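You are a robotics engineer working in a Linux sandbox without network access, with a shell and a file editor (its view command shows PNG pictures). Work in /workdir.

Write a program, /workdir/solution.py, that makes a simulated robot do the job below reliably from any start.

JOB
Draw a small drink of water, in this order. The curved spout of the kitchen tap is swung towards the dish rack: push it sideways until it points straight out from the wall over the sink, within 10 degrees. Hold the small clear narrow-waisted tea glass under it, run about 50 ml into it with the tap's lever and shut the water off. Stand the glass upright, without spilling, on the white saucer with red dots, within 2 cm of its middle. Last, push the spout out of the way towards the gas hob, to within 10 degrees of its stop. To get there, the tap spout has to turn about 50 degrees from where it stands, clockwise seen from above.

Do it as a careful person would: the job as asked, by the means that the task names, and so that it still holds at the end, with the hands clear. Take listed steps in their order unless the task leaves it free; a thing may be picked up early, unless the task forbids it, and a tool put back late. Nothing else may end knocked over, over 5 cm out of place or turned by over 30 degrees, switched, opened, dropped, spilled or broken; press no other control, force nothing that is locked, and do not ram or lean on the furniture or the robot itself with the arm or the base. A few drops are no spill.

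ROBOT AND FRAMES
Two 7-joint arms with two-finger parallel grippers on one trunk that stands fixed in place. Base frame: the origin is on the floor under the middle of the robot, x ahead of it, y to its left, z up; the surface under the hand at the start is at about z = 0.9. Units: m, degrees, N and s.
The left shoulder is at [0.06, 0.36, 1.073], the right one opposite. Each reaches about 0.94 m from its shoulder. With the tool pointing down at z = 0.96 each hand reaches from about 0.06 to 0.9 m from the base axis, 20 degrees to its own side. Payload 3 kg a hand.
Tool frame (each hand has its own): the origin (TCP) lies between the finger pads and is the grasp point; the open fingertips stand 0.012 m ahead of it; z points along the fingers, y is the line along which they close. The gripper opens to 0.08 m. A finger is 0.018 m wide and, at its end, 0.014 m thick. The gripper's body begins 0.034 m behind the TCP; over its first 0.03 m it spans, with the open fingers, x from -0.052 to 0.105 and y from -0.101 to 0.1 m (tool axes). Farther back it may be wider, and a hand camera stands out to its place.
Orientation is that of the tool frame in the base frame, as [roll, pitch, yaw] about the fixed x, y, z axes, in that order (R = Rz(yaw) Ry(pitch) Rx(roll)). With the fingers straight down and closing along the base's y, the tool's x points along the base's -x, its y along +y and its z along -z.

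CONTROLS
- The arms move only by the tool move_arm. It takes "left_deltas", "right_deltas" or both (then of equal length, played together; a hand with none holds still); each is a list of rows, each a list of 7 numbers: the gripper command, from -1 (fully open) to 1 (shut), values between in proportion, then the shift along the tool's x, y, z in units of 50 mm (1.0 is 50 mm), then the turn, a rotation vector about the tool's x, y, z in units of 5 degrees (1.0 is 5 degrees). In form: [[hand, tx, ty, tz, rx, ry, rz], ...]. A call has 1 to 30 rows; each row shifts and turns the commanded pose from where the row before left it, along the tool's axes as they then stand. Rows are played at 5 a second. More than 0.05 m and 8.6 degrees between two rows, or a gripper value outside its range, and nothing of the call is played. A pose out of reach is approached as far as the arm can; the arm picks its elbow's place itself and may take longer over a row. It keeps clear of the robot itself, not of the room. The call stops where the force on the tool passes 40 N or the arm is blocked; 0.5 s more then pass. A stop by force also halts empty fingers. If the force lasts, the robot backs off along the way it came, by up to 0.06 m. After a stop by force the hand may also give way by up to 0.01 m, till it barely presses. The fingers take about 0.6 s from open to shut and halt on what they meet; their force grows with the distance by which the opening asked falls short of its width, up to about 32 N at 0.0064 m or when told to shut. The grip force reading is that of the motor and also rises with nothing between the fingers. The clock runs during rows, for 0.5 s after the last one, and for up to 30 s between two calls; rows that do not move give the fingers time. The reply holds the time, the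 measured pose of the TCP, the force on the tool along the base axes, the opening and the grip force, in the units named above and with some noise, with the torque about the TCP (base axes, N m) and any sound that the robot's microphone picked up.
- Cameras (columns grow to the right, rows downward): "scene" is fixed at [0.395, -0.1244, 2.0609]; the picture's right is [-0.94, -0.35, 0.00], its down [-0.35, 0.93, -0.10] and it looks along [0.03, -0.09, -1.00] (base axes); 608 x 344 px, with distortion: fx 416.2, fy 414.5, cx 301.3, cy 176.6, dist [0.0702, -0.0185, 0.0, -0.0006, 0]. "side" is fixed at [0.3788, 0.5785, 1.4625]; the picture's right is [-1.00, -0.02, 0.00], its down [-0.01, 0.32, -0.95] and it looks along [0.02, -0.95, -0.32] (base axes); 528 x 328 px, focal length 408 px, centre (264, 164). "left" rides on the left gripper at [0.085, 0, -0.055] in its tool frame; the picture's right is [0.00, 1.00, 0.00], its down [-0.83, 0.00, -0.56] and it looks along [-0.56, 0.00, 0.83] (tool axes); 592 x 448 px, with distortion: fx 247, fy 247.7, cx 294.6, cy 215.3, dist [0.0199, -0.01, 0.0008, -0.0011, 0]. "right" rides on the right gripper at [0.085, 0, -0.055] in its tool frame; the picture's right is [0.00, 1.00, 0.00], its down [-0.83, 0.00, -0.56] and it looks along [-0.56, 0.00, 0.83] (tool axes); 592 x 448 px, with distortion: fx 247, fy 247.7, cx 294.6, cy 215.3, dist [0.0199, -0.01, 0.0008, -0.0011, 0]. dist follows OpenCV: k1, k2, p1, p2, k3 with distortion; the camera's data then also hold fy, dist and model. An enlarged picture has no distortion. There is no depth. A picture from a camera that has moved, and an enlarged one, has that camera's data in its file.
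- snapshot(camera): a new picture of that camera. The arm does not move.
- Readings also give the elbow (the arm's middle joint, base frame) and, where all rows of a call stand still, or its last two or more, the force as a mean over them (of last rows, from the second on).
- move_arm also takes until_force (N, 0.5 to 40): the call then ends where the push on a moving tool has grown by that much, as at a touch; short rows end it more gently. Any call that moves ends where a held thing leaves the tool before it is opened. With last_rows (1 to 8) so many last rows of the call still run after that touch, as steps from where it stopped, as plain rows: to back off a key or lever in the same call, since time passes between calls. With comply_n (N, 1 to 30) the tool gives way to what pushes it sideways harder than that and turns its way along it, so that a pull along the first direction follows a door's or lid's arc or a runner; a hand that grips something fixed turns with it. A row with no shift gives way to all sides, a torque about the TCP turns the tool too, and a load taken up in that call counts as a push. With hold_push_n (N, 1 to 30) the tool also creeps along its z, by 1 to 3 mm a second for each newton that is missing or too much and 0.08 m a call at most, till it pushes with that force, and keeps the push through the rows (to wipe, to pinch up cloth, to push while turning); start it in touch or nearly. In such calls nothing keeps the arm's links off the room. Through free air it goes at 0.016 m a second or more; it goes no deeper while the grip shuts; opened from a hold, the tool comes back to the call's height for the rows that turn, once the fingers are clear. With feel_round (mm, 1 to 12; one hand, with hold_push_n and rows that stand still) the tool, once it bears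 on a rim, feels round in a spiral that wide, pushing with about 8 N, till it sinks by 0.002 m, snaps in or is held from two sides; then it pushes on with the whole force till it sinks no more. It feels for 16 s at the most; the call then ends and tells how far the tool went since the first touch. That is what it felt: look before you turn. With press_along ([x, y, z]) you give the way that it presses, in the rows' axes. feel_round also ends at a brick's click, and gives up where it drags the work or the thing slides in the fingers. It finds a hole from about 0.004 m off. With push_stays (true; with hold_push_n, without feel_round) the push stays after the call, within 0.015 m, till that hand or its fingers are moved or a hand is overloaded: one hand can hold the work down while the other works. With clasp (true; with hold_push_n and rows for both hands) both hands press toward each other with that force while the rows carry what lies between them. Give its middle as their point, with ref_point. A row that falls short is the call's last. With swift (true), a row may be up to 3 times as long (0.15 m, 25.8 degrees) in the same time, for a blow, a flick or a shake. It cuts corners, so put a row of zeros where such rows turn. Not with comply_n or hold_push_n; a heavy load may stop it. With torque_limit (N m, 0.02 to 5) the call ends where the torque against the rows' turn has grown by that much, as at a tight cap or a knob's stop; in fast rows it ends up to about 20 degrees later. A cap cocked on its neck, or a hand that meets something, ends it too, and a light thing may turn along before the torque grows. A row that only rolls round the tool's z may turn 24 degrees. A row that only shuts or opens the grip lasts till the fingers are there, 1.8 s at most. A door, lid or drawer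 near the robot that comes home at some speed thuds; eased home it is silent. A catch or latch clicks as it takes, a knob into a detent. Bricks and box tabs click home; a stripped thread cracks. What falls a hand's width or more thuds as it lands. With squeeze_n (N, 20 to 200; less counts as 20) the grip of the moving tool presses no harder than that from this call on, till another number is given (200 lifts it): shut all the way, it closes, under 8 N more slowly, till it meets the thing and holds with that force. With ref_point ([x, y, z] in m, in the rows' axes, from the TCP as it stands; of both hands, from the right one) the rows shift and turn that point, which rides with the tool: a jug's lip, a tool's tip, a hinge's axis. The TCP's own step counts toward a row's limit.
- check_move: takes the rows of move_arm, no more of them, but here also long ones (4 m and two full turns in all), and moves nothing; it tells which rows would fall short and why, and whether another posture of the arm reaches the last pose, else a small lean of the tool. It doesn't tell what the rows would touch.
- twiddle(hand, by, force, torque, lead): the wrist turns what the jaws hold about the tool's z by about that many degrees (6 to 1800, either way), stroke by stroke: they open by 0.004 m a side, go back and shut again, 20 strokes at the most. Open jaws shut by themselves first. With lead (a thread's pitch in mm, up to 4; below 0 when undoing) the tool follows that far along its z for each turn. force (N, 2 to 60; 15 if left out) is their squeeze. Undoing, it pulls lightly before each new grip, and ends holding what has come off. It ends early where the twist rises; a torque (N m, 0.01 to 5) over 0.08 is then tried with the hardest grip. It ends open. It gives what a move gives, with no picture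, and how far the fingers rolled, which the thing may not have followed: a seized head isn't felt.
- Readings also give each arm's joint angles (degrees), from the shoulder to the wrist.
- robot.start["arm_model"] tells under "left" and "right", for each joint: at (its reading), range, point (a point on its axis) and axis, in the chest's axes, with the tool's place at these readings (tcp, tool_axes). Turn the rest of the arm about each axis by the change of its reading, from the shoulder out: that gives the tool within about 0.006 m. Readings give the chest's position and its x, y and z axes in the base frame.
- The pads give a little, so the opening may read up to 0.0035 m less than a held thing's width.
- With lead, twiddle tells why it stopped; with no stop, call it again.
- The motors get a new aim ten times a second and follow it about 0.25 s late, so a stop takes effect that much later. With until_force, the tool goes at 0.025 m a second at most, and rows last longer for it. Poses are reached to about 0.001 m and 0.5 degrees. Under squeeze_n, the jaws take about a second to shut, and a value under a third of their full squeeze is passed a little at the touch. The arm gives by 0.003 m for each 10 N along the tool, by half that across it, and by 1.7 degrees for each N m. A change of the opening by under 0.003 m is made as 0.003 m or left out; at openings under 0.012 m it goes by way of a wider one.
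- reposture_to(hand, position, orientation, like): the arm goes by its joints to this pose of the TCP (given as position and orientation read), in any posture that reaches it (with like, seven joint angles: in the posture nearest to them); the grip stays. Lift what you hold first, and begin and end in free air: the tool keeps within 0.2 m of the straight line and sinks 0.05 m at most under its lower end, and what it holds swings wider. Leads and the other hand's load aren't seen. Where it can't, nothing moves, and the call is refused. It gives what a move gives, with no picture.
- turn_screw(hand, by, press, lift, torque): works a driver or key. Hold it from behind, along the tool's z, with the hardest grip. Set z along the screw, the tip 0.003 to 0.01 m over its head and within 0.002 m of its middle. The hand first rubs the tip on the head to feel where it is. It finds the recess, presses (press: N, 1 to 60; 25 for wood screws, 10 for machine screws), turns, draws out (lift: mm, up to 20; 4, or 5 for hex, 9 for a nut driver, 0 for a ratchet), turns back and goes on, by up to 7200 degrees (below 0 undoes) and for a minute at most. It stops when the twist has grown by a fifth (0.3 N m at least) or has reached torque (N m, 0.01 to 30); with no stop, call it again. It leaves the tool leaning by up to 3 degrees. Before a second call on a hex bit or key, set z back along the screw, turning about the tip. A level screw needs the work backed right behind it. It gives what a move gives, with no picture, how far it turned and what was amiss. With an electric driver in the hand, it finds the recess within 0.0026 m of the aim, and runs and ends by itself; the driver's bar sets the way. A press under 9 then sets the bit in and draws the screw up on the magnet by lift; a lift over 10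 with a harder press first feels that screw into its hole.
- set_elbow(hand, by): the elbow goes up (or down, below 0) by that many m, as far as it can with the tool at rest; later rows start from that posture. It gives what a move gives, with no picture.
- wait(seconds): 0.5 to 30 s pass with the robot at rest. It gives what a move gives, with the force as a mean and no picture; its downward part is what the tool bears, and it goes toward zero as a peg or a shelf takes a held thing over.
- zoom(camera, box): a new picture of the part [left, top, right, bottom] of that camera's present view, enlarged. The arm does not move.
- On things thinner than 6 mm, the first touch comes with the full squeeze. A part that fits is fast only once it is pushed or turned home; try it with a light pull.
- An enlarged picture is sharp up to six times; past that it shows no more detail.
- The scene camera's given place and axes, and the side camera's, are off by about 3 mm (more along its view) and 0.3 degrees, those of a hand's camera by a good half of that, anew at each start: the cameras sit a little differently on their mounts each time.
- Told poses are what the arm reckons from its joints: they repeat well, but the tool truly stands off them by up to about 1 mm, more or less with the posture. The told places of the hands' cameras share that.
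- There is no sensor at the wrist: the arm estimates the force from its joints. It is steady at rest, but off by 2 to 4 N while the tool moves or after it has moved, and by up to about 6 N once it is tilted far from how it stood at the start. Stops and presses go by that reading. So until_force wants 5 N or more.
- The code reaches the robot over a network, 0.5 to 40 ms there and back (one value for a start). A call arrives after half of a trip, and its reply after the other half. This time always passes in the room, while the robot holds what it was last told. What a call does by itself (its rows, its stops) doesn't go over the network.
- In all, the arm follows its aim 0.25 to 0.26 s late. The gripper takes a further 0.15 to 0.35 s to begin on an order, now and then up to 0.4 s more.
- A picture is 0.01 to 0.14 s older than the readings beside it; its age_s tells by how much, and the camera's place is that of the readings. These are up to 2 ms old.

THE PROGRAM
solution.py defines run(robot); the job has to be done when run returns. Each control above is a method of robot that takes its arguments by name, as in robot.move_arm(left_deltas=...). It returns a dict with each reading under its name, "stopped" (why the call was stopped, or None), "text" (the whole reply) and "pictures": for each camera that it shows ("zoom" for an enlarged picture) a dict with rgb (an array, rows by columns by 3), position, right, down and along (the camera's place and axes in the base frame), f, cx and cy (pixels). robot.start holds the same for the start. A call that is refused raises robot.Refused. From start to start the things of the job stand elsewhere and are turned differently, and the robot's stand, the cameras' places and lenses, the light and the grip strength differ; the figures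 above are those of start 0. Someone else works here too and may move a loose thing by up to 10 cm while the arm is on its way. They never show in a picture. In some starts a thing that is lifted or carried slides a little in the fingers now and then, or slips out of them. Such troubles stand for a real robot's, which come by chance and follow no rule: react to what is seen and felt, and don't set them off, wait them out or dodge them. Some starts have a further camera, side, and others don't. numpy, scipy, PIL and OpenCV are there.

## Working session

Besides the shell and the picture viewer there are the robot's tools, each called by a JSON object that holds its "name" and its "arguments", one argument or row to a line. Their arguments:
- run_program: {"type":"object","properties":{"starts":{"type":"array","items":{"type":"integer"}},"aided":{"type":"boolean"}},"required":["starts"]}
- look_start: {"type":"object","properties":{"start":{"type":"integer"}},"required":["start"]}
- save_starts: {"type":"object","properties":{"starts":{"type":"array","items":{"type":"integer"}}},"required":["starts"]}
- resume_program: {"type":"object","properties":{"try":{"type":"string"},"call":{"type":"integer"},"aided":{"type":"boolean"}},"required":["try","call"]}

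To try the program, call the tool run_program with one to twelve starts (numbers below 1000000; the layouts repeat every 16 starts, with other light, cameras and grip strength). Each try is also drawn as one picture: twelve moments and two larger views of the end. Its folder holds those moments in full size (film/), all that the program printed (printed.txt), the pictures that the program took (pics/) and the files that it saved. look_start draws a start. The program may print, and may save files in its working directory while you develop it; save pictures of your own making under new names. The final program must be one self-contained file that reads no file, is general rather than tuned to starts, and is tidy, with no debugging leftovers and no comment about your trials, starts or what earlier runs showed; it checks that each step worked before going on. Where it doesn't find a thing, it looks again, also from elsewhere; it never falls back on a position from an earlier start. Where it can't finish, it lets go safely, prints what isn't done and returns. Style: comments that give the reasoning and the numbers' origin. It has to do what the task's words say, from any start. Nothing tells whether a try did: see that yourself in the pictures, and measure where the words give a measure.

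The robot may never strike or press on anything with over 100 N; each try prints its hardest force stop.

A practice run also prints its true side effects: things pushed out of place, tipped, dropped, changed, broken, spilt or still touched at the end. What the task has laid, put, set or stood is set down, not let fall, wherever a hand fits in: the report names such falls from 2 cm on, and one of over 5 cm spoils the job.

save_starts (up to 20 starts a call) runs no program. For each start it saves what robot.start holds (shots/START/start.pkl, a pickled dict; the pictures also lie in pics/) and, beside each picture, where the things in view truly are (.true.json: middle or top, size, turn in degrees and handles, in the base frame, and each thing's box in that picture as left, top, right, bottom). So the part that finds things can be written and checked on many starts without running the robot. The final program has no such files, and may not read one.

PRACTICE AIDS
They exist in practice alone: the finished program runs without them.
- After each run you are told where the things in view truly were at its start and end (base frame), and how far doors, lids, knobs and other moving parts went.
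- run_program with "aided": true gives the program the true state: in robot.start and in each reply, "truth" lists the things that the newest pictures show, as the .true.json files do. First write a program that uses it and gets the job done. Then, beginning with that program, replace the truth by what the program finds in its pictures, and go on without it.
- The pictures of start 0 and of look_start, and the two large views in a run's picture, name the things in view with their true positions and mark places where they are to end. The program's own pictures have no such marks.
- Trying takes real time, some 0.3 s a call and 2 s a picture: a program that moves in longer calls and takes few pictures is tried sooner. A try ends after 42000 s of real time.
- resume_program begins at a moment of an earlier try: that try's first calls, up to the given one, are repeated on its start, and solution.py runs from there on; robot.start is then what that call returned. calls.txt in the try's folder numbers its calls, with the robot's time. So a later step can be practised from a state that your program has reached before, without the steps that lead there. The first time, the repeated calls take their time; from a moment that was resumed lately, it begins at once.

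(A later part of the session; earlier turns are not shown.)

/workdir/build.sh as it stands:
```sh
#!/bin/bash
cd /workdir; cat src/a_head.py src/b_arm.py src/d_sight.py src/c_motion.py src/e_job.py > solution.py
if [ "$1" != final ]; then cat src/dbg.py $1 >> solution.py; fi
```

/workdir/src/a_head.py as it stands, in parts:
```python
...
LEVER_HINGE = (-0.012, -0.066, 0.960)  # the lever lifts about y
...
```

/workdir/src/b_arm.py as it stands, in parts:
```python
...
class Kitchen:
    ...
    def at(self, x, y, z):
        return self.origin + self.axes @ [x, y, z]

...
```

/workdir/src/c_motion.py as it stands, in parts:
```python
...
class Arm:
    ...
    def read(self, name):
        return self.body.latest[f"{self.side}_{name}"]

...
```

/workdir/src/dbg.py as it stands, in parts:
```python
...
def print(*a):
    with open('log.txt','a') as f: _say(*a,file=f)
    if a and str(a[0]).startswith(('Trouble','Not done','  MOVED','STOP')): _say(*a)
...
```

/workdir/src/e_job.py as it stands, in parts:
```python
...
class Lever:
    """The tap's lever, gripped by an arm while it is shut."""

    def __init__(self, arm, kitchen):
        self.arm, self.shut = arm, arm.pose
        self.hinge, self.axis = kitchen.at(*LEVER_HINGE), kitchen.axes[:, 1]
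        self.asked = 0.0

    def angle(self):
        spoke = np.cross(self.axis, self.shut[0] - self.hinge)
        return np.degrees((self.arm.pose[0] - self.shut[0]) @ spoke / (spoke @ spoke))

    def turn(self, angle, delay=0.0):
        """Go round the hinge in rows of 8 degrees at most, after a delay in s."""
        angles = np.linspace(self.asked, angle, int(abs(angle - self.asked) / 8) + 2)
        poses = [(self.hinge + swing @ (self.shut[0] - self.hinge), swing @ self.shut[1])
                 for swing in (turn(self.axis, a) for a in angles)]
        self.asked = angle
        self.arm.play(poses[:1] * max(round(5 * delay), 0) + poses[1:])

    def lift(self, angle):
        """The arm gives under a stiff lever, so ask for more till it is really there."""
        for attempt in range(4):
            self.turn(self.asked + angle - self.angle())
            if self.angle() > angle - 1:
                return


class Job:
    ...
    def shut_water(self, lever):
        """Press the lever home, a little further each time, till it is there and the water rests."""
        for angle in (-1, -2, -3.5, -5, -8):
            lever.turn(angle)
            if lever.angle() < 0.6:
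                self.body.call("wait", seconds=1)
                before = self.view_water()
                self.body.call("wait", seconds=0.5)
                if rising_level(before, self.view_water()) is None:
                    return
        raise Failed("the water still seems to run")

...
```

{"name": "run_program", "arguments": {
  "starts": [100,101,102,103,104,105,106,107]
}}

```text
start 100: the program ran to its end; ended at 185 s after 130 calls; force stops 0; side effects: none; picture: runs/029_start100/film.png
truly, at the start (base frame, m): tap spout middle [0.638, -0.224, 1.117], turned to 50.0 degrees (shut -35.0, open 50.0); tea glass middle [0.335, -0.478, 0.943], turned -122.0 degrees; tea saucer middle [0.321, -0.604, 0.908], turned 171.0 degrees; glass wall cupboard door middle [0.478, -0.371, 1.754], turned to 0.0 degrees (shut 0.0, open 92.0)
truly, at the end (base frame, m): tap spout middle [0.619, -0.099, 1.117], turned to -32.5 degrees (shut -35.0, open 50.0); tea glass middle [0.322, -0.605, 0.948], turned 148.0 degrees; tea saucer middle [0.321, -0.604, 0.908], turned 171.0 degrees; blue dish cloth middle [0.324, 0.167, 0.916], its own corners [[0.237, 0.197, 0.901], [0.285, 0.097, 0.902], [0.404, 0.079, 0.901], [0.364, 0.279, 0.924]], 51% lying open; silk posy in foam middle [0.69, 0.11, 1.026], turned -90.0 degrees; lace pot middle [0.69, 0.108, 0.963], turned -90.0 degrees; back right hob knob middle [0.64, 0.325, 0.97], turned to 0.0 degrees (shut 0.0, open 160.0); kitchen tap lever middle [0.644, -0.221, 0.968], turned to 1.2 degrees (shut 0.0, open 48.0); soap pump middle [0.7, -0.305, 1.06], slid to -0.0 (shut 0.0, open 0.014)
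truly, parts that move: tap spout turns from -35 (shut) to 50 (open) degrees: 50 at the start, -32.5 to 50 on the way, -32.5 at the end; glass wall cupboard door turns from 0 (shut) to 92 (open) degrees: 0 at the start, 0 to 0 on the way, 0 at the end; hob spark button slides from 0 (shut) to 3 (open) mm: -0 at the start, -0 to -0 on the way, -0 at the end; front left hob knob turns from 0 (shut) to 160 (open) degrees: 0 at the start, 0 to 0 on the way, 0 at the end; back left hob knob turns from 0 (shut) to 160 (open) degrees: 0 at the start, 0 to 0 on the way, 0 at the end; front right hob knob turns from 0 (shut) to 160 (open) degrees: 0 at the start, 0 to 0 on the way, 0 at the end; back right hob knob turns from 0 (shut) to 160 (open) degrees: 0 at the start, 0 to 0 on the way, 0 at the end; kitchen tap lever turns from 0 (shut) to 48 (open) degrees: -0 at the start, -0 to 6.3 on the way, 1.2 at the end

start 101: the program ran to its end; ended at 196 s after 144 calls; force stops 0; side effects: none; picture: runs/029_start101/film.png
truly, at the start (base frame, m): tap spout middle [0.688, -0.173, 1.117], turned to 50.0 degrees (shut -35.0, open 50.0); tea glass middle [0.413, -0.634, 0.943], turned 53.0 degrees; tea saucer middle [0.303, -0.569, 0.908], turned -92.0 degrees; glass wall cupboard door middle [0.528, -0.321, 1.754], turned to 0.0 degrees (shut 0.0, open 92.0)
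truly, at the end (base frame, m): tap spout middle [0.667, -0.051, 1.117], turned to -30.4 degrees (shut -35.0, open 50.0); tea glass middle [0.303, -0.567, 0.948], turned 178.0 degrees; tea saucer middle [0.303, -0.569, 0.908], turned -92.0 degrees; blue dish cloth middle [0.374, 0.217, 0.916], its own corners [[0.287, 0.247, 0.901], [0.335, 0.147, 0.902], [0.454, 0.129, 0.901], [0.414, 0.329, 0.924]], 51% lying open; kitchen tap lever middle [0.694, -0.17, 0.967], turned to -0.0 degrees (shut 0.0, open 48.0); silk posy in foam middle [0.74, 0.16, 1.026], turned -90.0 degrees; lace pot middle [0.74, 0.158, 0.963], turned -90.0 degrees; soap pump middle [0.75, -0.255, 1.06], slid to -0.0 (shut 0.0, open 0.014)
truly, parts that move: tap spout turns from -35 (shut) to 50 (open) degrees: 50 at the start, -30.4 to 50 on the way, -30.4 at the end; glass wall cupboard door turns from 0 (shut) to 92 (open) degrees: 0 at the start, 0 to 0 on the way, 0 at the end; hob spark button slides from 0 (shut) to 3 (open) mm: -0 at the start, -0 to -0 on the way, -0 at the end; front left hob knob turns from 0 (shut) to 160 (open) degrees: 0 at the start, 0 to 0 on the way, 0 at the end; back left hob knob turns from 0 (shut) to 160 (open) degrees: 0 at the start, 0 to 0 on the way, 0 at the end; front right hob knob turns from 0 (shut) to 160 (open) degrees: 0 at the start, 0 to 0 on the way, 0 at the end; back right hob knob turns from 0 (shut) to 160 (open) degrees: 0 at the start, 0 to 0 on the way, 0 at the end; hob drawer slides from 0 (shut) to 379 (open) mm: 0 at the start, 0 to 0 on the way, 0 at the end

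start 102: the program ran to its end; ended at 208 s after 150 calls; force stops 0; side effects: none; picture: runs/029_start102/film.png
truly, at the start (base frame, m): tap spout middle [0.688, -0.173, 1.117], turned to 50.0 degrees (shut -35.0, open 50.0); tea glass middle [0.291, -0.608, 0.943], turned 163.0 degrees; tea saucer middle [0.469, -0.362, 0.908], turned -15.0 degrees; glass wall cupboard door middle [0.528, -0.321, 1.754], turned to 0.0 degrees (shut 0.0, open 92.0); serving spoon middle [0.58, -0.521, 1.005], turned 119.0 degrees; corner wall cupboard door middle [0.528, -0.612, 1.754], turned to 0.0 degrees (shut 0.0, open 92.0); serving spoon middle [0.624, -0.524, 1.009], turned 34.0 degrees; serving spoon middle [0.602, -0.556, 1.003], turned -82.0 degrees
truly, at the end (base frame, m): tap spout middle [0.668, -0.051, 1.117], turned to -30.9 degrees (shut -35.0, open 50.0); tea glass middle [0.467, -0.364, 0.948], turned 131.0 degrees; tea saucer middle [0.469, -0.362, 0.908], turned -15.0 degrees; blue dish cloth middle [0.374, 0.217, 0.916], its own corners [[0.287, 0.247, 0.901], [0.335, 0.147, 0.902], [0.454, 0.129, 0.901], [0.414, 0.329, 0.924]], 51% lying open; front right hob knob middle [0.605, 0.375, 0.97], turned to 0.0 degrees (shut 0.0, open 160.0); kitchen tap lever middle [0.694, -0.17, 0.968], turned to 0.1 degrees (shut 0.0, open 48.0); silk posy in foam middle [0.74, 0.16, 1.026], turned -90.0 degrees; lace pot middle [0.74, 0.158, 0.963], turned -90.0 degrees; back right hob knob middle [0.69, 0.375, 0.97], turned to 0.0 degrees (shut 0.0, open 160.0); soap pump middle [0.75, -0.255, 1.06], slid to -0.0 (shut 0.0, open 0.014)
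truly, parts that move: tap spout turns from -35 (shut) to 50 (open) degrees: 50 at the start, -30.9 to 50 on the way, -30.9 at the end; glass wall cupboard door turns from 0 (shut) to 92 (open) degrees: 0 at the start, 0 to 0 on the way, 0 at the end; corner wall cupboard door turns from 0 (shut) to 92 (open) degrees: 0 at the start, 0 to 0 on the way, 0 at the end; hob spark button slides from 0 (shut) to 3 (open) mm: -0 at the start, -0 to -0 on the way, -0 at the end; front left hob knob turns from 0 (shut) to 160 (open) degrees: 0 at the start, 0 to 0 on the way, 0 at the end; back left hob knob turns from 0 (shut) to 160 (open) degrees: 0 at the start, 0 to 0 on the way, 0 at the end; front right hob knob turns from 0 (shut) to 160 (open) degrees: 0 at the start, 0 to 0 on the way, 0 at the end; back right hob knob turns from 0 (shut) to 160 (open) degrees: 0 at the start, 0 to 0 on the way, 0 at the end

start 103: the program ran to its end; ended at 181 s after 133 calls; force stops 0; side effects: none; picture: runs/029_start103/film.png
truly, at the start (base frame, m): tap spout middle [0.688, -0.224, 1.117], turned to 50.0 degrees (shut -35.0, open 50.0); tea glass middle [0.32, -0.552, 0.943], turned -65.0 degrees; tea saucer middle [0.356, -0.366, 0.908], turned -2.0 degrees; glass wall cupboard door middle [0.528, -0.371, 1.754], turned to 0.0 degrees (shut 0.0, open 92.0)
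truly, at the end (base frame, m): tap spout middle [0.668, -0.1, 1.117], turned to -31.6 degrees (shut -35.0, open 50.0); tea glass middle [0.356, -0.366, 0.948], turned -5.0 degrees; tea saucer middle [0.356, -0.366, 0.908], turned -2.0 degrees; blue dish cloth middle [0.374, 0.167, 0.916], its own corners [[0.287, 0.197, 0.901], [0.335, 0.097, 0.902], [0.454, 0.079, 0.901], [0.414, 0.279, 0.924]], 51% lying open; silk posy in foam middle [0.74, 0.11, 1.026], turned -90.0 degrees; lace pot middle [0.74, 0.108, 0.963], turned -90.0 degrees; back right hob knob middle [0.69, 0.325, 0.97], turned to 0.0 degrees (shut 0.0, open 160.0); kitchen tap lever middle [0.694, -0.221, 0.968], turned to 0.2 degrees (shut 0.0, open 48.0); steel soup pot lid middle [0.455, 0.505, 1.089], turned -90.0 degrees; steel soup pot middle [0.455, 0.505, 1.027], turned -90.0 degrees; soap pump middle [0.75, -0.305, 1.06], slid to -0.0 (shut 0.0, open 0.014)
truly, parts that move: tap spout turns from -35 (shut) to 50 (open) degrees: 50 at the start, -31.6 to 50 on the way, -31.6 at the end; glass wall cupboard door turns from 0 (shut) to 92 (open) degrees: 0 at the start, 0 to 0 on the way, 0 at the end; hob spark button slides from 0 (shut) to 3 (open) mm: -0 at the start, -0 to -0 on the way, -0 at the end; front left hob knob turns from 0 (shut) to 160 (open) degrees: 0 at the start, 0 to 0 on the way, 0 at the end; back left hob knob turns from 0 (shut) to 160 (open) degrees: 0 at the start, 0 to 0 on the way, 0 at the end; front right hob knob turns from 0 (shut) to 160 (open) degrees: 0 at the start, 0 to 0 on the way, 0 at the end; back right hob knob turns from 0 (shut) to 160 (open) degrees: 0 at the start, 0 to 0 on the way, 0 at the end; hob drawer slides from 0 (shut) to 379 (open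) mm: 0 at the start, 0 to 0 on the way, 0 at the end

start 104: the program ran to its end; ended at 196 s after 148 calls; force stops 0; side effects: none; picture: runs/029_start104/film.png
truly, at the start (base frame, m): tap spout middle [0.688, -0.273, 1.117], turned to 50.0 degrees (shut -35.0, open 50.0); tea glass middle [0.329, -0.559, 0.943], turned -7.0 degrees; tea saucer middle [0.37, -0.413, 0.908], turned 91.0 degrees; glass wall cupboard door middle [0.528, -0.421, 1.754], turned to 0.0 degrees (shut 0.0, open 92.0); blue dish cloth middle [0.374, 0.117, 0.916], its own corners [[0.287, 0.147, 0.901], [0.335, 0.047, 0.902], [0.454, 0.029, 0.901], [0.414, 0.229, 0.924]], 51% lying open; serving spoon middle [0.58, -0.621, 1.005], turned 119.0 degrees
truly, at the end (base frame, m): tap spout middle [0.667, -0.151, 1.117], turned to -30.5 degrees (shut -35.0, open 50.0); tea glass middle [0.37, -0.416, 0.948], turned 102.0 degrees; tea saucer middle [0.37, -0.413, 0.908], turned 91.0 degrees; blue dish cloth middle [0.374, 0.117, 0.916], its own corners [[0.287, 0.147, 0.901], [0.335, 0.047, 0.902], [0.454, 0.029, 0.901], [0.414, 0.229, 0.924]], 51% lying open; front left hob knob middle [0.435, 0.275, 0.97], turned to 0.0 degrees (shut 0.0, open 160.0); back left hob knob middle [0.52, 0.275, 0.97], turned to 0.0 degrees (shut 0.0, open 160.0); front right hob knob middle [0.605, 0.275, 0.97], turned to 0.0 degrees (shut 0.0, open 160.0); silk posy in foam middle [0.74, 0.06, 1.026], turned -90.0 degrees; lace pot middle [0.74, 0.058, 0.963], turned -90.0 degrees; back right hob knob middle [0.69, 0.275, 0.97], turned to 0.0 degrees (shut 0.0, open 160.0); kitchen tap lever middle [0.694, -0.27, 0.967], turned to -0.0 degrees (shut 0.0, open 48.0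); soap pump middle [0.75, -0.355, 1.06], slid to -0.0 (shut 0.0, open 0.014); hob drawer middle [0.476, 0.279, 0.764], slid to 0.0 (shut 0.0, open 0.379)
truly, parts that move: tap spout turns from -35 (shut) to 50 (open) degrees: 50 at the start, -30.5 to 50 on the way, -30.5 at the end; glass wall cupboard door turns from 0 (shut) to 92 (open) degrees: 0 at the start, 0 to 0 on the way, 0 at the end; front left hob knob turns from 0 (shut) to 160 (open) degrees: 0 at the start, 0 to 0 on the way, 0 at the end; hob spark button slides from 0 (shut) to 3 (open) mm: -0 at the start, -0 to -0 on the way, -0 at the end; back left hob knob turns from 0 (shut) to 160 (open) degrees: 0 at the start, 0 to 0 on the way, 0 at the end; front right hob knob turns from 0 (shut) to 160 (open) degrees: 0 at the start, 0 to 0 on the way, 0 at the end; back right hob knob turns from 0 (shut) to 160 (open) degrees: 0 at the start, 0 to 0 on the way, 0 at the end; hob drawer slides from 0 (shut) to 379 (open) mm: 0 at the start, 0 to 0 on the way, 0 at the end

start 105: the program ran to its end; ended at 195 s after 142 calls; force stops 0; side effects: none; picture: runs/029_start105/film.png
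truly, at the start (base frame, m): tap spout middle [0.638, -0.273, 1.117], turned to 50.0 degrees (shut -35.0, open 50.0); tea glass middle [0.475, -0.467, 0.943], turned 73.0 degrees; tea saucer middle [0.333, -0.634, 0.908], turned 101.0 degrees; serving spoon middle [0.53, -0.621, 1.005], turned 119.0 degrees; serving spoon middle [0.574, -0.624, 1.009], turned 34.0 degrees; serving spoon middle [0.552, -0.656, 1.003], turned -82.0 degrees; glass wall cupboard door middle [0.478, -0.421, 1.754], turned to 0.0 degrees (shut 0.0, open 92.0)
truly, at the end (base frame, m): tap spout middle [0.617, -0.152, 1.117], turned to -30.3 degrees (shut -35.0, open 50.0); tea glass middle [0.331, -0.64, 0.948], turned -107.0 degrees; tea saucer middle [0.333, -0.634, 0.908], turned 101.0 degrees; blue dish cloth middle [0.324, 0.117, 0.916], its own corners [[0.237, 0.147, 0.901], [0.285, 0.047, 0.902], [0.404, 0.029, 0.901], [0.364, 0.229, 0.924]], 51% lying open; back left hob knob middle [0.47, 0.275, 0.97], turned to 0.0 degrees (shut 0.0, open 160.0); front right hob knob middle [0.555, 0.275, 0.97], turned to 0.0 degrees (shut 0.0, open 160.0); silk posy in foam middle [0.69, 0.06, 1.026], turned -90.0 degrees; lace pot middle [0.69, 0.058, 0.963], turned -90.0 degrees; back right hob knob middle [0.64, 0.275, 0.97], turned to 0.0 degrees (shut 0.0, open 160.0); kitchen tap lever middle [0.644, -0.27, 0.967], turned to -0.0 degrees (shut 0.0, open 48.0); steel soup pot lid middle [0.405, 0.455, 1.089], turned -90.0 degrees; steel soup pot middle [0.405, 0.455, 1.027], turned -90.0 degrees; soap pump middle [0.7, -0.355, 1.06], slid to -0.0 (shut 0.0, open 0.014)
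truly, parts that move: tap spout turns from -35 (shut) to 50 (open) degrees: 50 at the start, -30.3 to 50 on the way, -30.3 at the end; glass wall cupboard door turns from 0 (shut) to 92 (open) degrees: 0 at the start, 0 to 0 on the way, 0 at the end; hob spark button slides from 0 (shut) to 3 (open) mm: -0 at the start, -0 to -0 on the way, -0 at the end; front left hob knob turns from 0 (shut) to 160 (open) degrees: 0 at the start, 0 to 0 on the way, 0 at the end; back left hob knob turns from 0 (shut) to 160 (open) degrees: 0 at the start, 0 to 0 on the way, 0 at the end; front right hob knob turns from 0 (shut) to 160 (open) degrees: 0 at the start, 0 to 0 on the way, 0 at the end; back right hob knob turns from 0 (shut) to 160 (open) degrees: 0 at the start, 0 to 0 on the way, 0 at the end; soap pump slides from 0 (shut) to 14 (open) mm: -0 at the start, -0 to -0 on the way, -0 at the end

start 106: the program ran to its end; ended at 185 s after 140 calls; force stops 0; side effects: none; picture: runs/029_start106/film.png
truly, at the start (base frame, m): tap spout middle [0.688, -0.223, 1.117], turned to 50.0 degrees (shut -35.0, open 50.0); tea glass middle [0.365, -0.659, 0.943], turned -133.0 degrees; tea saucer middle [0.49, -0.473, 0.908], turned -90.0 degrees; serving spoon middle [0.58, -0.571, 1.005], turned 119.0 degrees; serving spoon middle [0.624, -0.574, 1.009], turned 34.0 degrees; serving spoon middle [0.602, -0.606, 1.003], turned -82.0 degrees; glass wall cupboard door middle [0.528, -0.371, 1.754], turned to 0.0 degrees (shut 0.0, open 92.0); soap pump middle [0.75, -0.305, 1.06], slid to -0.0 (shut 0.0, open 0.014); jar of pepper paste middle [0.63, -0.45, 0.95], turned -94.0 degrees
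truly, at the end (base frame, m): tap spout middle [0.667, -0.102, 1.117], turned to -29.7 degrees (shut -35.0, open 50.0); tea glass middle [0.489, -0.472, 0.948], turned -133.0 degrees; tea saucer middle [0.49, -0.473, 0.908], turned -90.0 degrees; blue dish cloth middle [0.374, 0.167, 0.916], its own corners [[0.287, 0.197, 0.901], [0.335, 0.097, 0.902], [0.454, 0.079, 0.901], [0.414, 0.279, 0.924]], 51% lying open; front left hob knob middle [0.435, 0.325, 0.97], turned to 0.0 degrees (shut 0.0, open 160.0); back left hob knob middle [0.52, 0.325, 0.97], turned to 0.0 degrees (shut 0.0, open 160.0); front right hob knob middle [0.605, 0.325, 0.97], turned to 0.0 degrees (shut 0.0, open 160.0); silk posy in foam middle [0.74, 0.11, 1.026], turned -90.0 degrees; lace pot middle [0.74, 0.108, 0.963], turned -90.0 degrees; back right hob knob middle [0.69, 0.325, 0.97], turned to 0.0 degrees (shut 0.0, open 160.0); kitchen tap lever middle [0.694, -0.22, 0.968], turned to 0.0 degrees (shut 0.0, open 48.0); steel soup pot lid middle [0.455, 0.505, 1.089], turned -90.0 degrees; steel soup pot middle [0.455, 0.505, 1.027], turned -90.0 degrees; soap pump middle [0.75, -0.305, 1.06], slid to -0.0 (shut 0.0, open 0.014); hob drawer middle [0.476, 0.329, 0.764], slid to 0.0 (shut 0.0, open 0.379)
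truly, parts that move: tap spout turns from -35 (shut) to 50 (open) degrees: 50 at the start, -29.7 to 50 on the way, -29.7 at the end; glass wall cupboard door turns from 0 (shut) to 92 (open) degrees: 0 at the start, 0 to 0 on the way, 0 at the end; soap pump slides from 0 (shut) to 14 (open) mm: -0 at the start, -0 to -0 on the way, -0 at the end; hob spark button slides from 0 (shut) to 3 (open) mm: -0 at the start, -0 to -0 on the way, -0 at the end; front left hob knob turns from 0 (shut) to 160 (open) degrees: 0 at the start, 0 to 0 on the way, 0 at the end; back left hob knob turns from 0 (shut) to 160 (open) degrees: 0 at the start, 0 to 0 on the way, 0 at the end; front right hob knob turns from 0 (shut) to 160 (open) degrees: 0 at the start, 0 to 0 on the way, 0 at the end; back right hob knob turns from 0 (shut) to 160 (open) degrees: 0 at the start, 0 to 0 on the way, 0 at the end

start 107: the program ran to its end; ended at 193 s after 144 calls; force stops 0; side effects: none; picture: runs/029_start107/film.png
truly, at the start (base frame, m): tap spout middle [0.638, -0.223, 1.117], turned to 50.0 degrees (shut -35.0, open 50.0); tea glass middle [0.29, -0.704, 0.943], turned 71.0 degrees; tea saucer middle [0.376, -0.46, 0.908], turned -67.0 degrees; glass wall cupboard door middle [0.478, -0.371, 1.754], turned to 0.0 degrees (shut 0.0, open 92.0); serving spoon middle [0.53, -0.571, 1.005], turned 119.0 degrees; serving spoon middle [0.574, -0.574, 1.009], turned 34.0 degrees; corner wall cupboard door middle [0.478, -0.662, 1.754], turned to 0.0 degrees (shut 0.0, open 92.0)
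truly, at the end (base frame, m): tap spout middle [0.617, -0.102, 1.117], turned to -30.0 degrees (shut -35.0, open 50.0); tea glass middle [0.379, -0.459, 0.948], turned -40.0 degrees; tea saucer middle [0.376, -0.46, 0.908], turned -67.0 degrees; blue dish cloth middle [0.324, 0.167, 0.916], its own corners [[0.237, 0.197, 0.901], [0.285, 0.097, 0.902], [0.404, 0.079, 0.901], [0.364, 0.279, 0.924]], 51% lying open; hob spark button middle [0.305, 0.325, 0.964], slid to -0.0 (shut 0.0, open 0.003); front right hob knob middle [0.555, 0.325, 0.97], turned to 0.0 degrees (shut 0.0, open 160.0); kitchen tap lever middle [0.644, -0.22, 0.968], turned to 0.0 degrees (shut 0.0, open 48.0); silk posy in foam middle [0.69, 0.11, 1.026], turned -90.0 degrees; lace pot middle [0.69, 0.108, 0.963], turned -90.0 degrees; back right hob knob middle [0.64, 0.325, 0.97], turned to 0.0 degrees (shut 0.0, open 160.0); soap pump middle [0.7, -0.305, 1.06], slid to -0.0 (shut 0.0, open 0.014); steel soup pot lid middle [0.405, 0.505, 1.089], turned -90.0 degrees; washing-up liquid dispenser middle [0.715, -0.305, 0.968], turned -90.0 degrees
truly, parts that move: tap spout turns from -35 (shut) to 50 (open) degrees: 50 at the start, -30 to 50 on the way, -30 at the end; glass wall cupboard door turns from 0 (shut) to 92 (open) degrees: 0 at the start, 0 to 0 on the way, 0 at the end; corner wall cupboard door turns from 0 (shut) to 92 (open) degrees: 0 at the start, 0 to 0 on the way, 0 at the end; front left hob knob turns from 0 (shut) to 160 (open) degrees: 0 at the start, 0 to 0 on the way, 0 at the end; hob spark button slides from 0 (shut) to 3 (open) mm: -0 at the start, -0 to -0 on the way, -0 at the end; back left hob knob turns from 0 (shut) to 160 (open) degrees: 0 at the start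, 0 to 0 on the way, 0 at the end; front right hob knob turns from 0 (shut) to 160 (open) degrees: 0 at the start, 0 to 0 on the way, 0 at the end; back right hob knob turns from 0 (shut) to 160 (open) degrees: 0 at the start, 0 to 0 on the way, 0 at the end
```

```bash
cd /workdir && cat runs/029_start10*/printed.txt; sed -n 66,112p runs/029_start100/calls.txt | tr '\n' ';'; ./build.sh
```

```text
66 94.0 s snapshot;67 95.0 s wait;68 95.0 s snapshot;69 96.1 s wait;70 96.1 s snapshot;71 97.1 s wait;72 97.1 s snapshot;73 98.5 s move_arm;74 99.2 s move_arm;75 100.7 s wait;76 100.8 s snapshot;77 101.8 s wait;78 101.8 s snapshot;79 103.6 s move_arm;80 105.3 s move_arm;81 106.0 s reposture_to;82 108.0 s reposture_to;83 109.2 s reposture_to;84 110.7 s reposture_to;85 112.3 s reposture_to;86 113.7 s reposture_to;87 114.4 s move_arm;88 114.5 s snapshot;89 119.0 s move_arm;90 122.5 s reposture_to;91 124.2 s reposture_to;92 124.9 s move_arm;93 126.2 s move_arm;94 126.3 s snapshot;95 128.5 s move_arm;96 128.5 s snapshot;97 130.7 s move_arm;98 130.7 s snapshot;99 133.0 s move_arm;100 134.3 s move_arm;101 136.8 s move_arm;102 136.8 s snapshot;103 144.0 s move_arm;104 145.2 s move_arm;105 145.2 s snapshot;106 145.6 s snapshot;107 152.3 s move_arm;108 154.4 s move_arm;109 154.4 s snapshot;110 155.0 s snapshot;111 156.5 s move_arm;112 159.5 s move_arm;
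```

{"name": "run_program", "arguments": {
  "starts": [100],
  "aided": true
}}

```text
start 100: the program ran to its end; ended at 187 s after 133 calls; force stops 0; side effects: none; picture: runs/030_start100/film.png
truly, at the start (base frame, m): tap spout middle [0.638, -0.224, 1.117], turned to 50.0 degrees (shut -35.0, open 50.0); tea glass middle [0.335, -0.478, 0.943], turned -122.0 degrees; tea saucer middle [0.321, -0.604, 0.908], turned 171.0 degrees; glass wall cupboard door middle [0.478, -0.371, 1.754], turned to 0.0 degrees (shut 0.0, open 92.0)
truly, at the end (base frame, m): tap spout middle [0.619, -0.099, 1.117], turned to -32.5 degrees (shut -35.0, open 50.0); tea glass middle [0.323, -0.604, 0.948], turned 178.0 degrees; tea saucer middle [0.321, -0.604, 0.908], turned 171.0 degrees; blue dish cloth middle [0.324, 0.167, 0.916], its own corners [[0.237, 0.197, 0.901], [0.285, 0.097, 0.902], [0.404, 0.079, 0.901], [0.364, 0.279, 0.924]], 51% lying open; silk posy in foam middle [0.69, 0.11, 1.026], turned -90.0 degrees; lace pot middle [0.69, 0.108, 0.963], turned -90.0 degrees; back right hob knob middle [0.64, 0.325, 0.97], turned to 0.0 degrees (shut 0.0, open 160.0); kitchen tap lever middle [0.644, -0.221, 0.968], turned to 0.6 degrees (shut 0.0, open 48.0); soap pump middle [0.7, -0.305, 1.06], slid to -0.0 (shut 0.0, open 0.014)
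truly, parts that move: tap spout turns from -35 (shut) to 50 (open) degrees: 50 at the start, -32.5 to 50 on the way, -32.5 at the end; glass wall cupboard door turns from 0 (shut) to 92 (open) degrees: 0 at the start, 0 to 0 on the way, 0 at the end; hob spark button slides from 0 (shut) to 3 (open) mm: -0 at the start, -0 to -0 on the way, -0 at the end; front left hob knob turns from 0 (shut) to 160 (open) degrees: 0 at the start, 0 to 0 on the way, 0 at the end; back left hob knob turns from 0 (shut) to 160 (open) degrees: 0 at the start, 0 to 0 on the way, 0 at the end; front right hob knob turns from 0 (shut) to 160 (open) degrees: 0 at the start, 0 to 0 on the way, 0 at the end; back right hob knob turns from 0 (shut) to 160 (open) degrees: 0 at the start, 0 to 0 on the way, 0 at the end; kitchen tap lever turns from 0 (shut) to 48 (open) degrees: -0 at the start, -0 to 6 on the way, 0.6 at the end
STOP deviates #9 [ 22. -70. -32. 140. -17.  85.  -4.]
```

```bash
cd /workdir && sed -n '/== fill_glass/,/== pass_to_right/p' runs/030_start100/log.txt | cut -c1-190; grep -h '"lever"' runs/030_start100/sight.jsonl | python3 -c "
import sys,json
print([(json.loads(l)['t'],json.loads(l)['lever']) for l in sys.stdin])"
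```

```text
== fill_glass
#51 76.4 repo r [0.4471, -0.2314, 1.1419] F [-0.2, -0.9, -1.5] w 0.08 0.1 q [58, -56, -42, 156, -27, 40, -14] dq 2.7 ([0.396, -0.196, 0.992], 1)  
#52 77.1 move r [0.4472, -0.2311, 1.1415] F [-1.2, -0.3, -0.8] w 0.08 0.0 q [58, -55, -42, 156, -27, 40, -14]  ([0.396, -0.196, 0.992], 1)  
#53 81.6 move l [0.5166, -0.1467, 0.9837] F [1.6, -1.6, -2.0] w 0.0378 20.6 q [9, 29, 31, 114, 100, 51, -144]  ([0.516, -0.148, 0.98], 0)  
   fit_rim ((([ 0.5164, -0.148 ,  1.0221]), 'err', ([ 0.4,  0. , -0.4])), 'tilt 2.2', 0) 0.00
#55 83.2 move r [0.4474, -0.2306, 1.1417] F [0.1, -1.2, -0.8] w 0.04 0.0 q [57, -55, -42, 156, -27, 40, -14]  ([0.517, -0.148, 0.98], 0)  
#56 84.8 repo r [0.4911, -0.2735, 1.1538] F [-0.2, -0.7, -0.3] w 0.04 0.0 q [58, -55, -53, 152, -6, 36, 2] dq 2.2 ([0.517, -0.148, 0.98], 0)  
#57 86.5 repo r [0.5959, -0.2462, 1.021] F [-0.3, -1.0, 0.3] w 0.04 0.0 q [92, -32, -85, 141, -13, 19, 18] dq 1.3 ([0.517, -0.147, 0.98], 0)  
#58 87.2 move r [0.5957, -0.2463, 1.0211] F [-0.5, -1.1, 0.3] w 0.04 0.0 q [92, -32, -85, 141, -13, 19, 18]  ([0.517, -0.147, 0.98], 0)  
#59 89.7 move r [0.616, -0.218, 0.9714] F [0.5, -0.8, 0.5] w 0.04 0.1 q [112, -31, -102, 138, -12, 11, 18]  ([0.517, -0.147, 0.98], 0)  
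#60 91.2 move r [0.6161, -0.2216, 0.9709] F [-0.3, -5.0, -0.7] w 0.0139 20.9 q [111, -31, -102, 138, -12, 12, 18]  ([0.517, -0.147, 0.98], 0)  
#61 91.9 move r [0.6173, -0.2218, 0.9766] F [2.7, -3.5, -4.6] w 0.0139 21.1 q [111, -31, -101, 136, -11, 18, 19]  ([0.517, -0.147, 0.98], 0)  
   rising_level (93.0, 0.0215, 11.5, 5.9) 0.00
   rising_level (94.1, 0.028, 19.3, 5.9) 0.00
   rising_level (95.1, 0.035, 26.8, 6.0) 0.00
   rising_level (96.2, 0.0425, 33.8, 6.0) 0.00
   rising_level (97.2, 0.0505, 40.2, 6.0) 0.00
#73 98.8 move r [0.6159, -0.2218, 0.9701] F [1.0, -4.7, 0.1] w 0.0139 21.3 q [112, -30, -103, 139, -13, 9, 18]  ([0.517, -0.147, 0.98], 0)  
== shut_water
#74 99.5 move r [0.6159, -0.2218, 0.9702] F [1.2, -4.5, 0.1] w 0.0139 21.1 q [112, -30, -103, 139, -13, 9, 18]  ([0.517, -0.147, 0.98], 0)  
   rising_level (102.1, None, None, 0.6) 0.00
#79 104.3 move r [0.616, -0.2218, 0.9702] F [0.4, -0.5, 1.4] w 0.04 0.0 q [112, -30, -103, 139, -13, 9, 18]  ([0.517, -0.147, 0.98], 0)  
#80 106.0 move r [0.5942, -0.2476, 1.0184] F [-0.3, -0.2, -0.6] w 0.04 0.0 q [91, -31, -85, 142, -13, 17, 17]  ([0.517, -0.147, 0.98], 0)  
#81 106.7 repo r [0.5956, -0.2463, 1.0209] F [-0.4, -1.8, -1.6] w 0.04 0.1 q [92, -31, -84, 141, -12, 19, 18] dq 2.3 ([0.517, -0.147, 0.98], 0)  
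#82 108.4 repo r [0.4905, -0.2738, 1.1535] F [1.1, -1.4, -1.3] w 0.04 0.1 q [58, -55, -53, 152, -6, 35, 2] dq 2.1 ([0.517, -0.148, 0.98], 0)  
#83 109.6 repo r [0.4477, -0.2307, 1.1413] F [0.7, -1.9, -0.3] w 0.04 0.1 q [55, -54, -41, 157, -24, 38, -16] dq 2.9 ([0.517, -0.147, 0.98], 0)  
== pass_to_right
[(33.8, -0.0), (43.8, -0.0), (43.8, -0.0), (46.5, -0.0), (46.5, -0.0), (48.8, -0.0), (48.8, -0.0), (53.0, -0.0), (53.0, -0.0), (57.9, -0.0), (57.9, -0.0), (63.5, -0.0), (63.5, -0.0), (65.8, -0.0), (73.2, -0.0), (73.2, -0.0), (81.6, -0.0), (81.6, -0.0), (91.9, 5.9), (93.0, 5.9), (94.1, 5.9), (95.1, 6.0), (96.2, 6.0), (97.2, 6.0), (101.0, 0.6), (102.1, 0.6), (113.5, 0.6), (125.2, 0.6), (125.2, 0.6), (127.4, 0.6), (127.4, 0.6), (129.6, 0.6), (129.6, 0.6), (135.7, 0.6), (135.7, 0.6), (143.9, 0.6), (143.9, 0.6), (143.9, 0.6), (153.2, 0.6), (153.2, 0.6), (153.2, 0.6), (156.3, 0.6), (156.3, 0.6), (156.3, 0.6), (161.1, 0.6), (164.6, 0.6), (164.6, 0.6), (164.6, 0.6)]
```

```bash
cd /workdir && cat > t64.py <<'E'
import glob,re,sys
for f in sorted(glob.glob(sys.argv[1]+'/log.txt')):
    L=open(f).read().split('\n')
    try: i=next(k for k,l in enumerate(L) if re.search(r'move r .* w 0\.01[0-9]',l))
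    except StopIteration: continue
    out=[]
    for l in L[i:]:
        m=re.search(r'move r \[(.*?)\] F \[(.*?)\] w ([\d.]+)',l)
        if m:
            z=float(m[1].split(',')[2]); F=float(m[2].split(',')[2])
            if not out: z0=z
            if float(m[3])>0.03: break
            out.append('%.1f/%.0fN'%((z-z0)*1000,F))
        m=re.search(r'rising_level \(.*, (\S+)\)',l)
        if m and (not out or out[-1]!='<%s>'%m[1]) and not out[-1].startswith('<'): out.append('<%s>'%m[1])
    print(f.split('/')[1],' '.join(out))
E
python3 t64.py 'runs/0[23][03-8]*' | tail -50
```

```text
020_start6 0.0/4N 4.7/1N <3.5> -0.1/8N -0.1/8N <-0.0>
020_start7 0.0/1N 5.9/-1N <4.6> -0.2/4N -0.2/3N <-0.0>
020_start8 0.0/2N 6.0/0N <5.3> 0.0/4N 0.0/3N <0.3>
020_start9 0.0/4N 5.8/2N <4.5> 0.1/6N 0.1/6N <-0.0>
023_start10 0.0/6N 4.9/4N <4.0> -0.1/7N -0.1/8N <-0.0>
023_start22 0.0/-2N 5.6/-5N <4.7> -0.2/-2N -0.2/-2N <-0.0>
023_start23 0.0/0N 5.4/-1N <4.3> -0.2/3N -0.2/3N <-0.0>
023_start24 0.0/-1N 5.5/-0N <4.2> -0.1/2N -0.1/2N <-0.0>
023_start25 0.0/1N 5.3/0N <4.1> 0.1/4N 0.1/3N <-0.0>
023_start26 0.0/2N 5.0/-2N <4.0> -0.3/5N -0.3/5N <-0.0>
023_start27 0.0/2N 5.2/0N <4.1> -0.2/4N -0.2/5N <-0.0>
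025_start28 0.0/4N 5.1/-1N <3.9> -0.2/5N -0.2/5N <-0.0>
025_start29 0.0/0N 5.4/0N <4.4> -0.3/3N -0.3/3N <-0.0>
025_start30 0.0/1N 5.1/-1N <4.1> -0.1/5N -0.1/6N <-0.0>
025_start31 0.0/5N 4.9/0N <3.7> -0.1/7N -0.1/6N <-0.0>
025_start32 0.0/-1N 5.6/-2N <4.2> 0.0/2N 0.0/3N <-0.0>
025_start33 0.0/2N 4.7/1N <4.2> -0.2/6N -0.2/7N <-0.0>
025_start34 0.0/0N 6.0/-1N <4.8> -0.1/2N -0.1/3N <-0.0>
025_start35 0.0/-1N 5.8/-2N <4.8> -0.4/-1N -0.4/-2N <-0.0>
026_start37 0.0/-1N 5.4/-3N <4.9> -0.4/1N -0.4/1N <0.0>
026_start38 0.0/1N 4.8/-2N <3.8> -0.2/5N -0.2/5N <-0.0>
026_start42 0.0/-1N 5.2/1N <3.8> 0.0/4N 0.0/4N <-0.0>
027_start37 0.0/-2N -0.3/-2N <-0.0>
027_start38 0.0/2N 4.6/-1N <3.5> 0.0/5N 0.0/5N <-0.0>
027_start42 0.0/-0N 5.7/1N <4.2> 0.0/4N 0.0/3N <-0.0>
028_start31 0.0/2N 5.5/3N <4.4> 0.2/6N 0.2/5N <-0.0>
028_start32 0.0/-1N 5.2/-2N <4.4> -0.4/3N -0.4/3N <-0.0>
028_start43 0.0/1N 6.0/-1N <4.6> 0.1/4N 0.1/4N <-0.0>
028_start44 0.0/1N 5.1/4N <4.0> 0.0/4N 0.0/4N <-0.0>
028_start45 0.0/-0N 5.9/-3N <5.1> -0.5/-2N -0.5/-2N <0.1>
028_start46 0.0/2N 4.5/2N <3.6> -0.3/6N -0.3/5N <-0.0>
030_start100 0.0/-1N 5.7/-5N <5.9> -0.8/0N -0.7/0N <0.6>
```

```bash
cd /workdir && python3 - <<'E'
p='src/e_job.py'
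s=open(p).read()
old='''    """The tap's lever, gripped by an arm while it is shut."""

    def __init__(self, arm, kitchen):
        self.arm, self.shut = arm, arm.pose
        self.hinge, self.axis = kitchen.at(*LEVER_HINGE), kitchen.axes[:, 1]
        self.asked = 0.0
'''
new='''    """The tap's lever in an arm's grip; its angles count from where it is shut."""

    PRESS = -2.5  # asked for past its stop: 3 mm at the grip, by which the arm gives under 10 N

    def __init__(self, arm, kitchen):
        self.arm, self.hinge, self.axis = arm, kitchen.at(*LEVER_HINGE), kitchen.axes[:, 1]
        self.shut, self.asked = arm.pose, 0.0
        # A finger that meets the rod first may lift it a little, so press till it gives no more.
        for attempt in range(3):
            self.turn(self.PRESS)
            given = -self.angle()
            self.shut, self.asked = arm.pose, 0.0
            if given < 0.7:
                break
'''
assert old in s; s=s.replace(old,new)
old='''        for angle in (-1, -2, -3.5, -5, -8):
            lever.turn(angle)
'''
new='''        for share in (1, 1.5, 2, 3):
            lever.turn(share * lever.PRESS)
'''
assert old in s; s=s.replace(old,new)
open(p,'w').write(s)
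E
./build.sh; OMP_NUM_THREADS=1 python3 runmock.py 4 | cut -c1-200
```

```text
4 None None ok  cpu 7.6 t 144 calls 90 rep 33 etz 0.040 l0:24 r3:33 r2:35 r7:29 l0:16 r0:33 r0:25 r0:35 r6:28 l0:24 r4:33 r-back [('joint', (21, 'l', 4)), ('row', (21, 'l', 4))]
```

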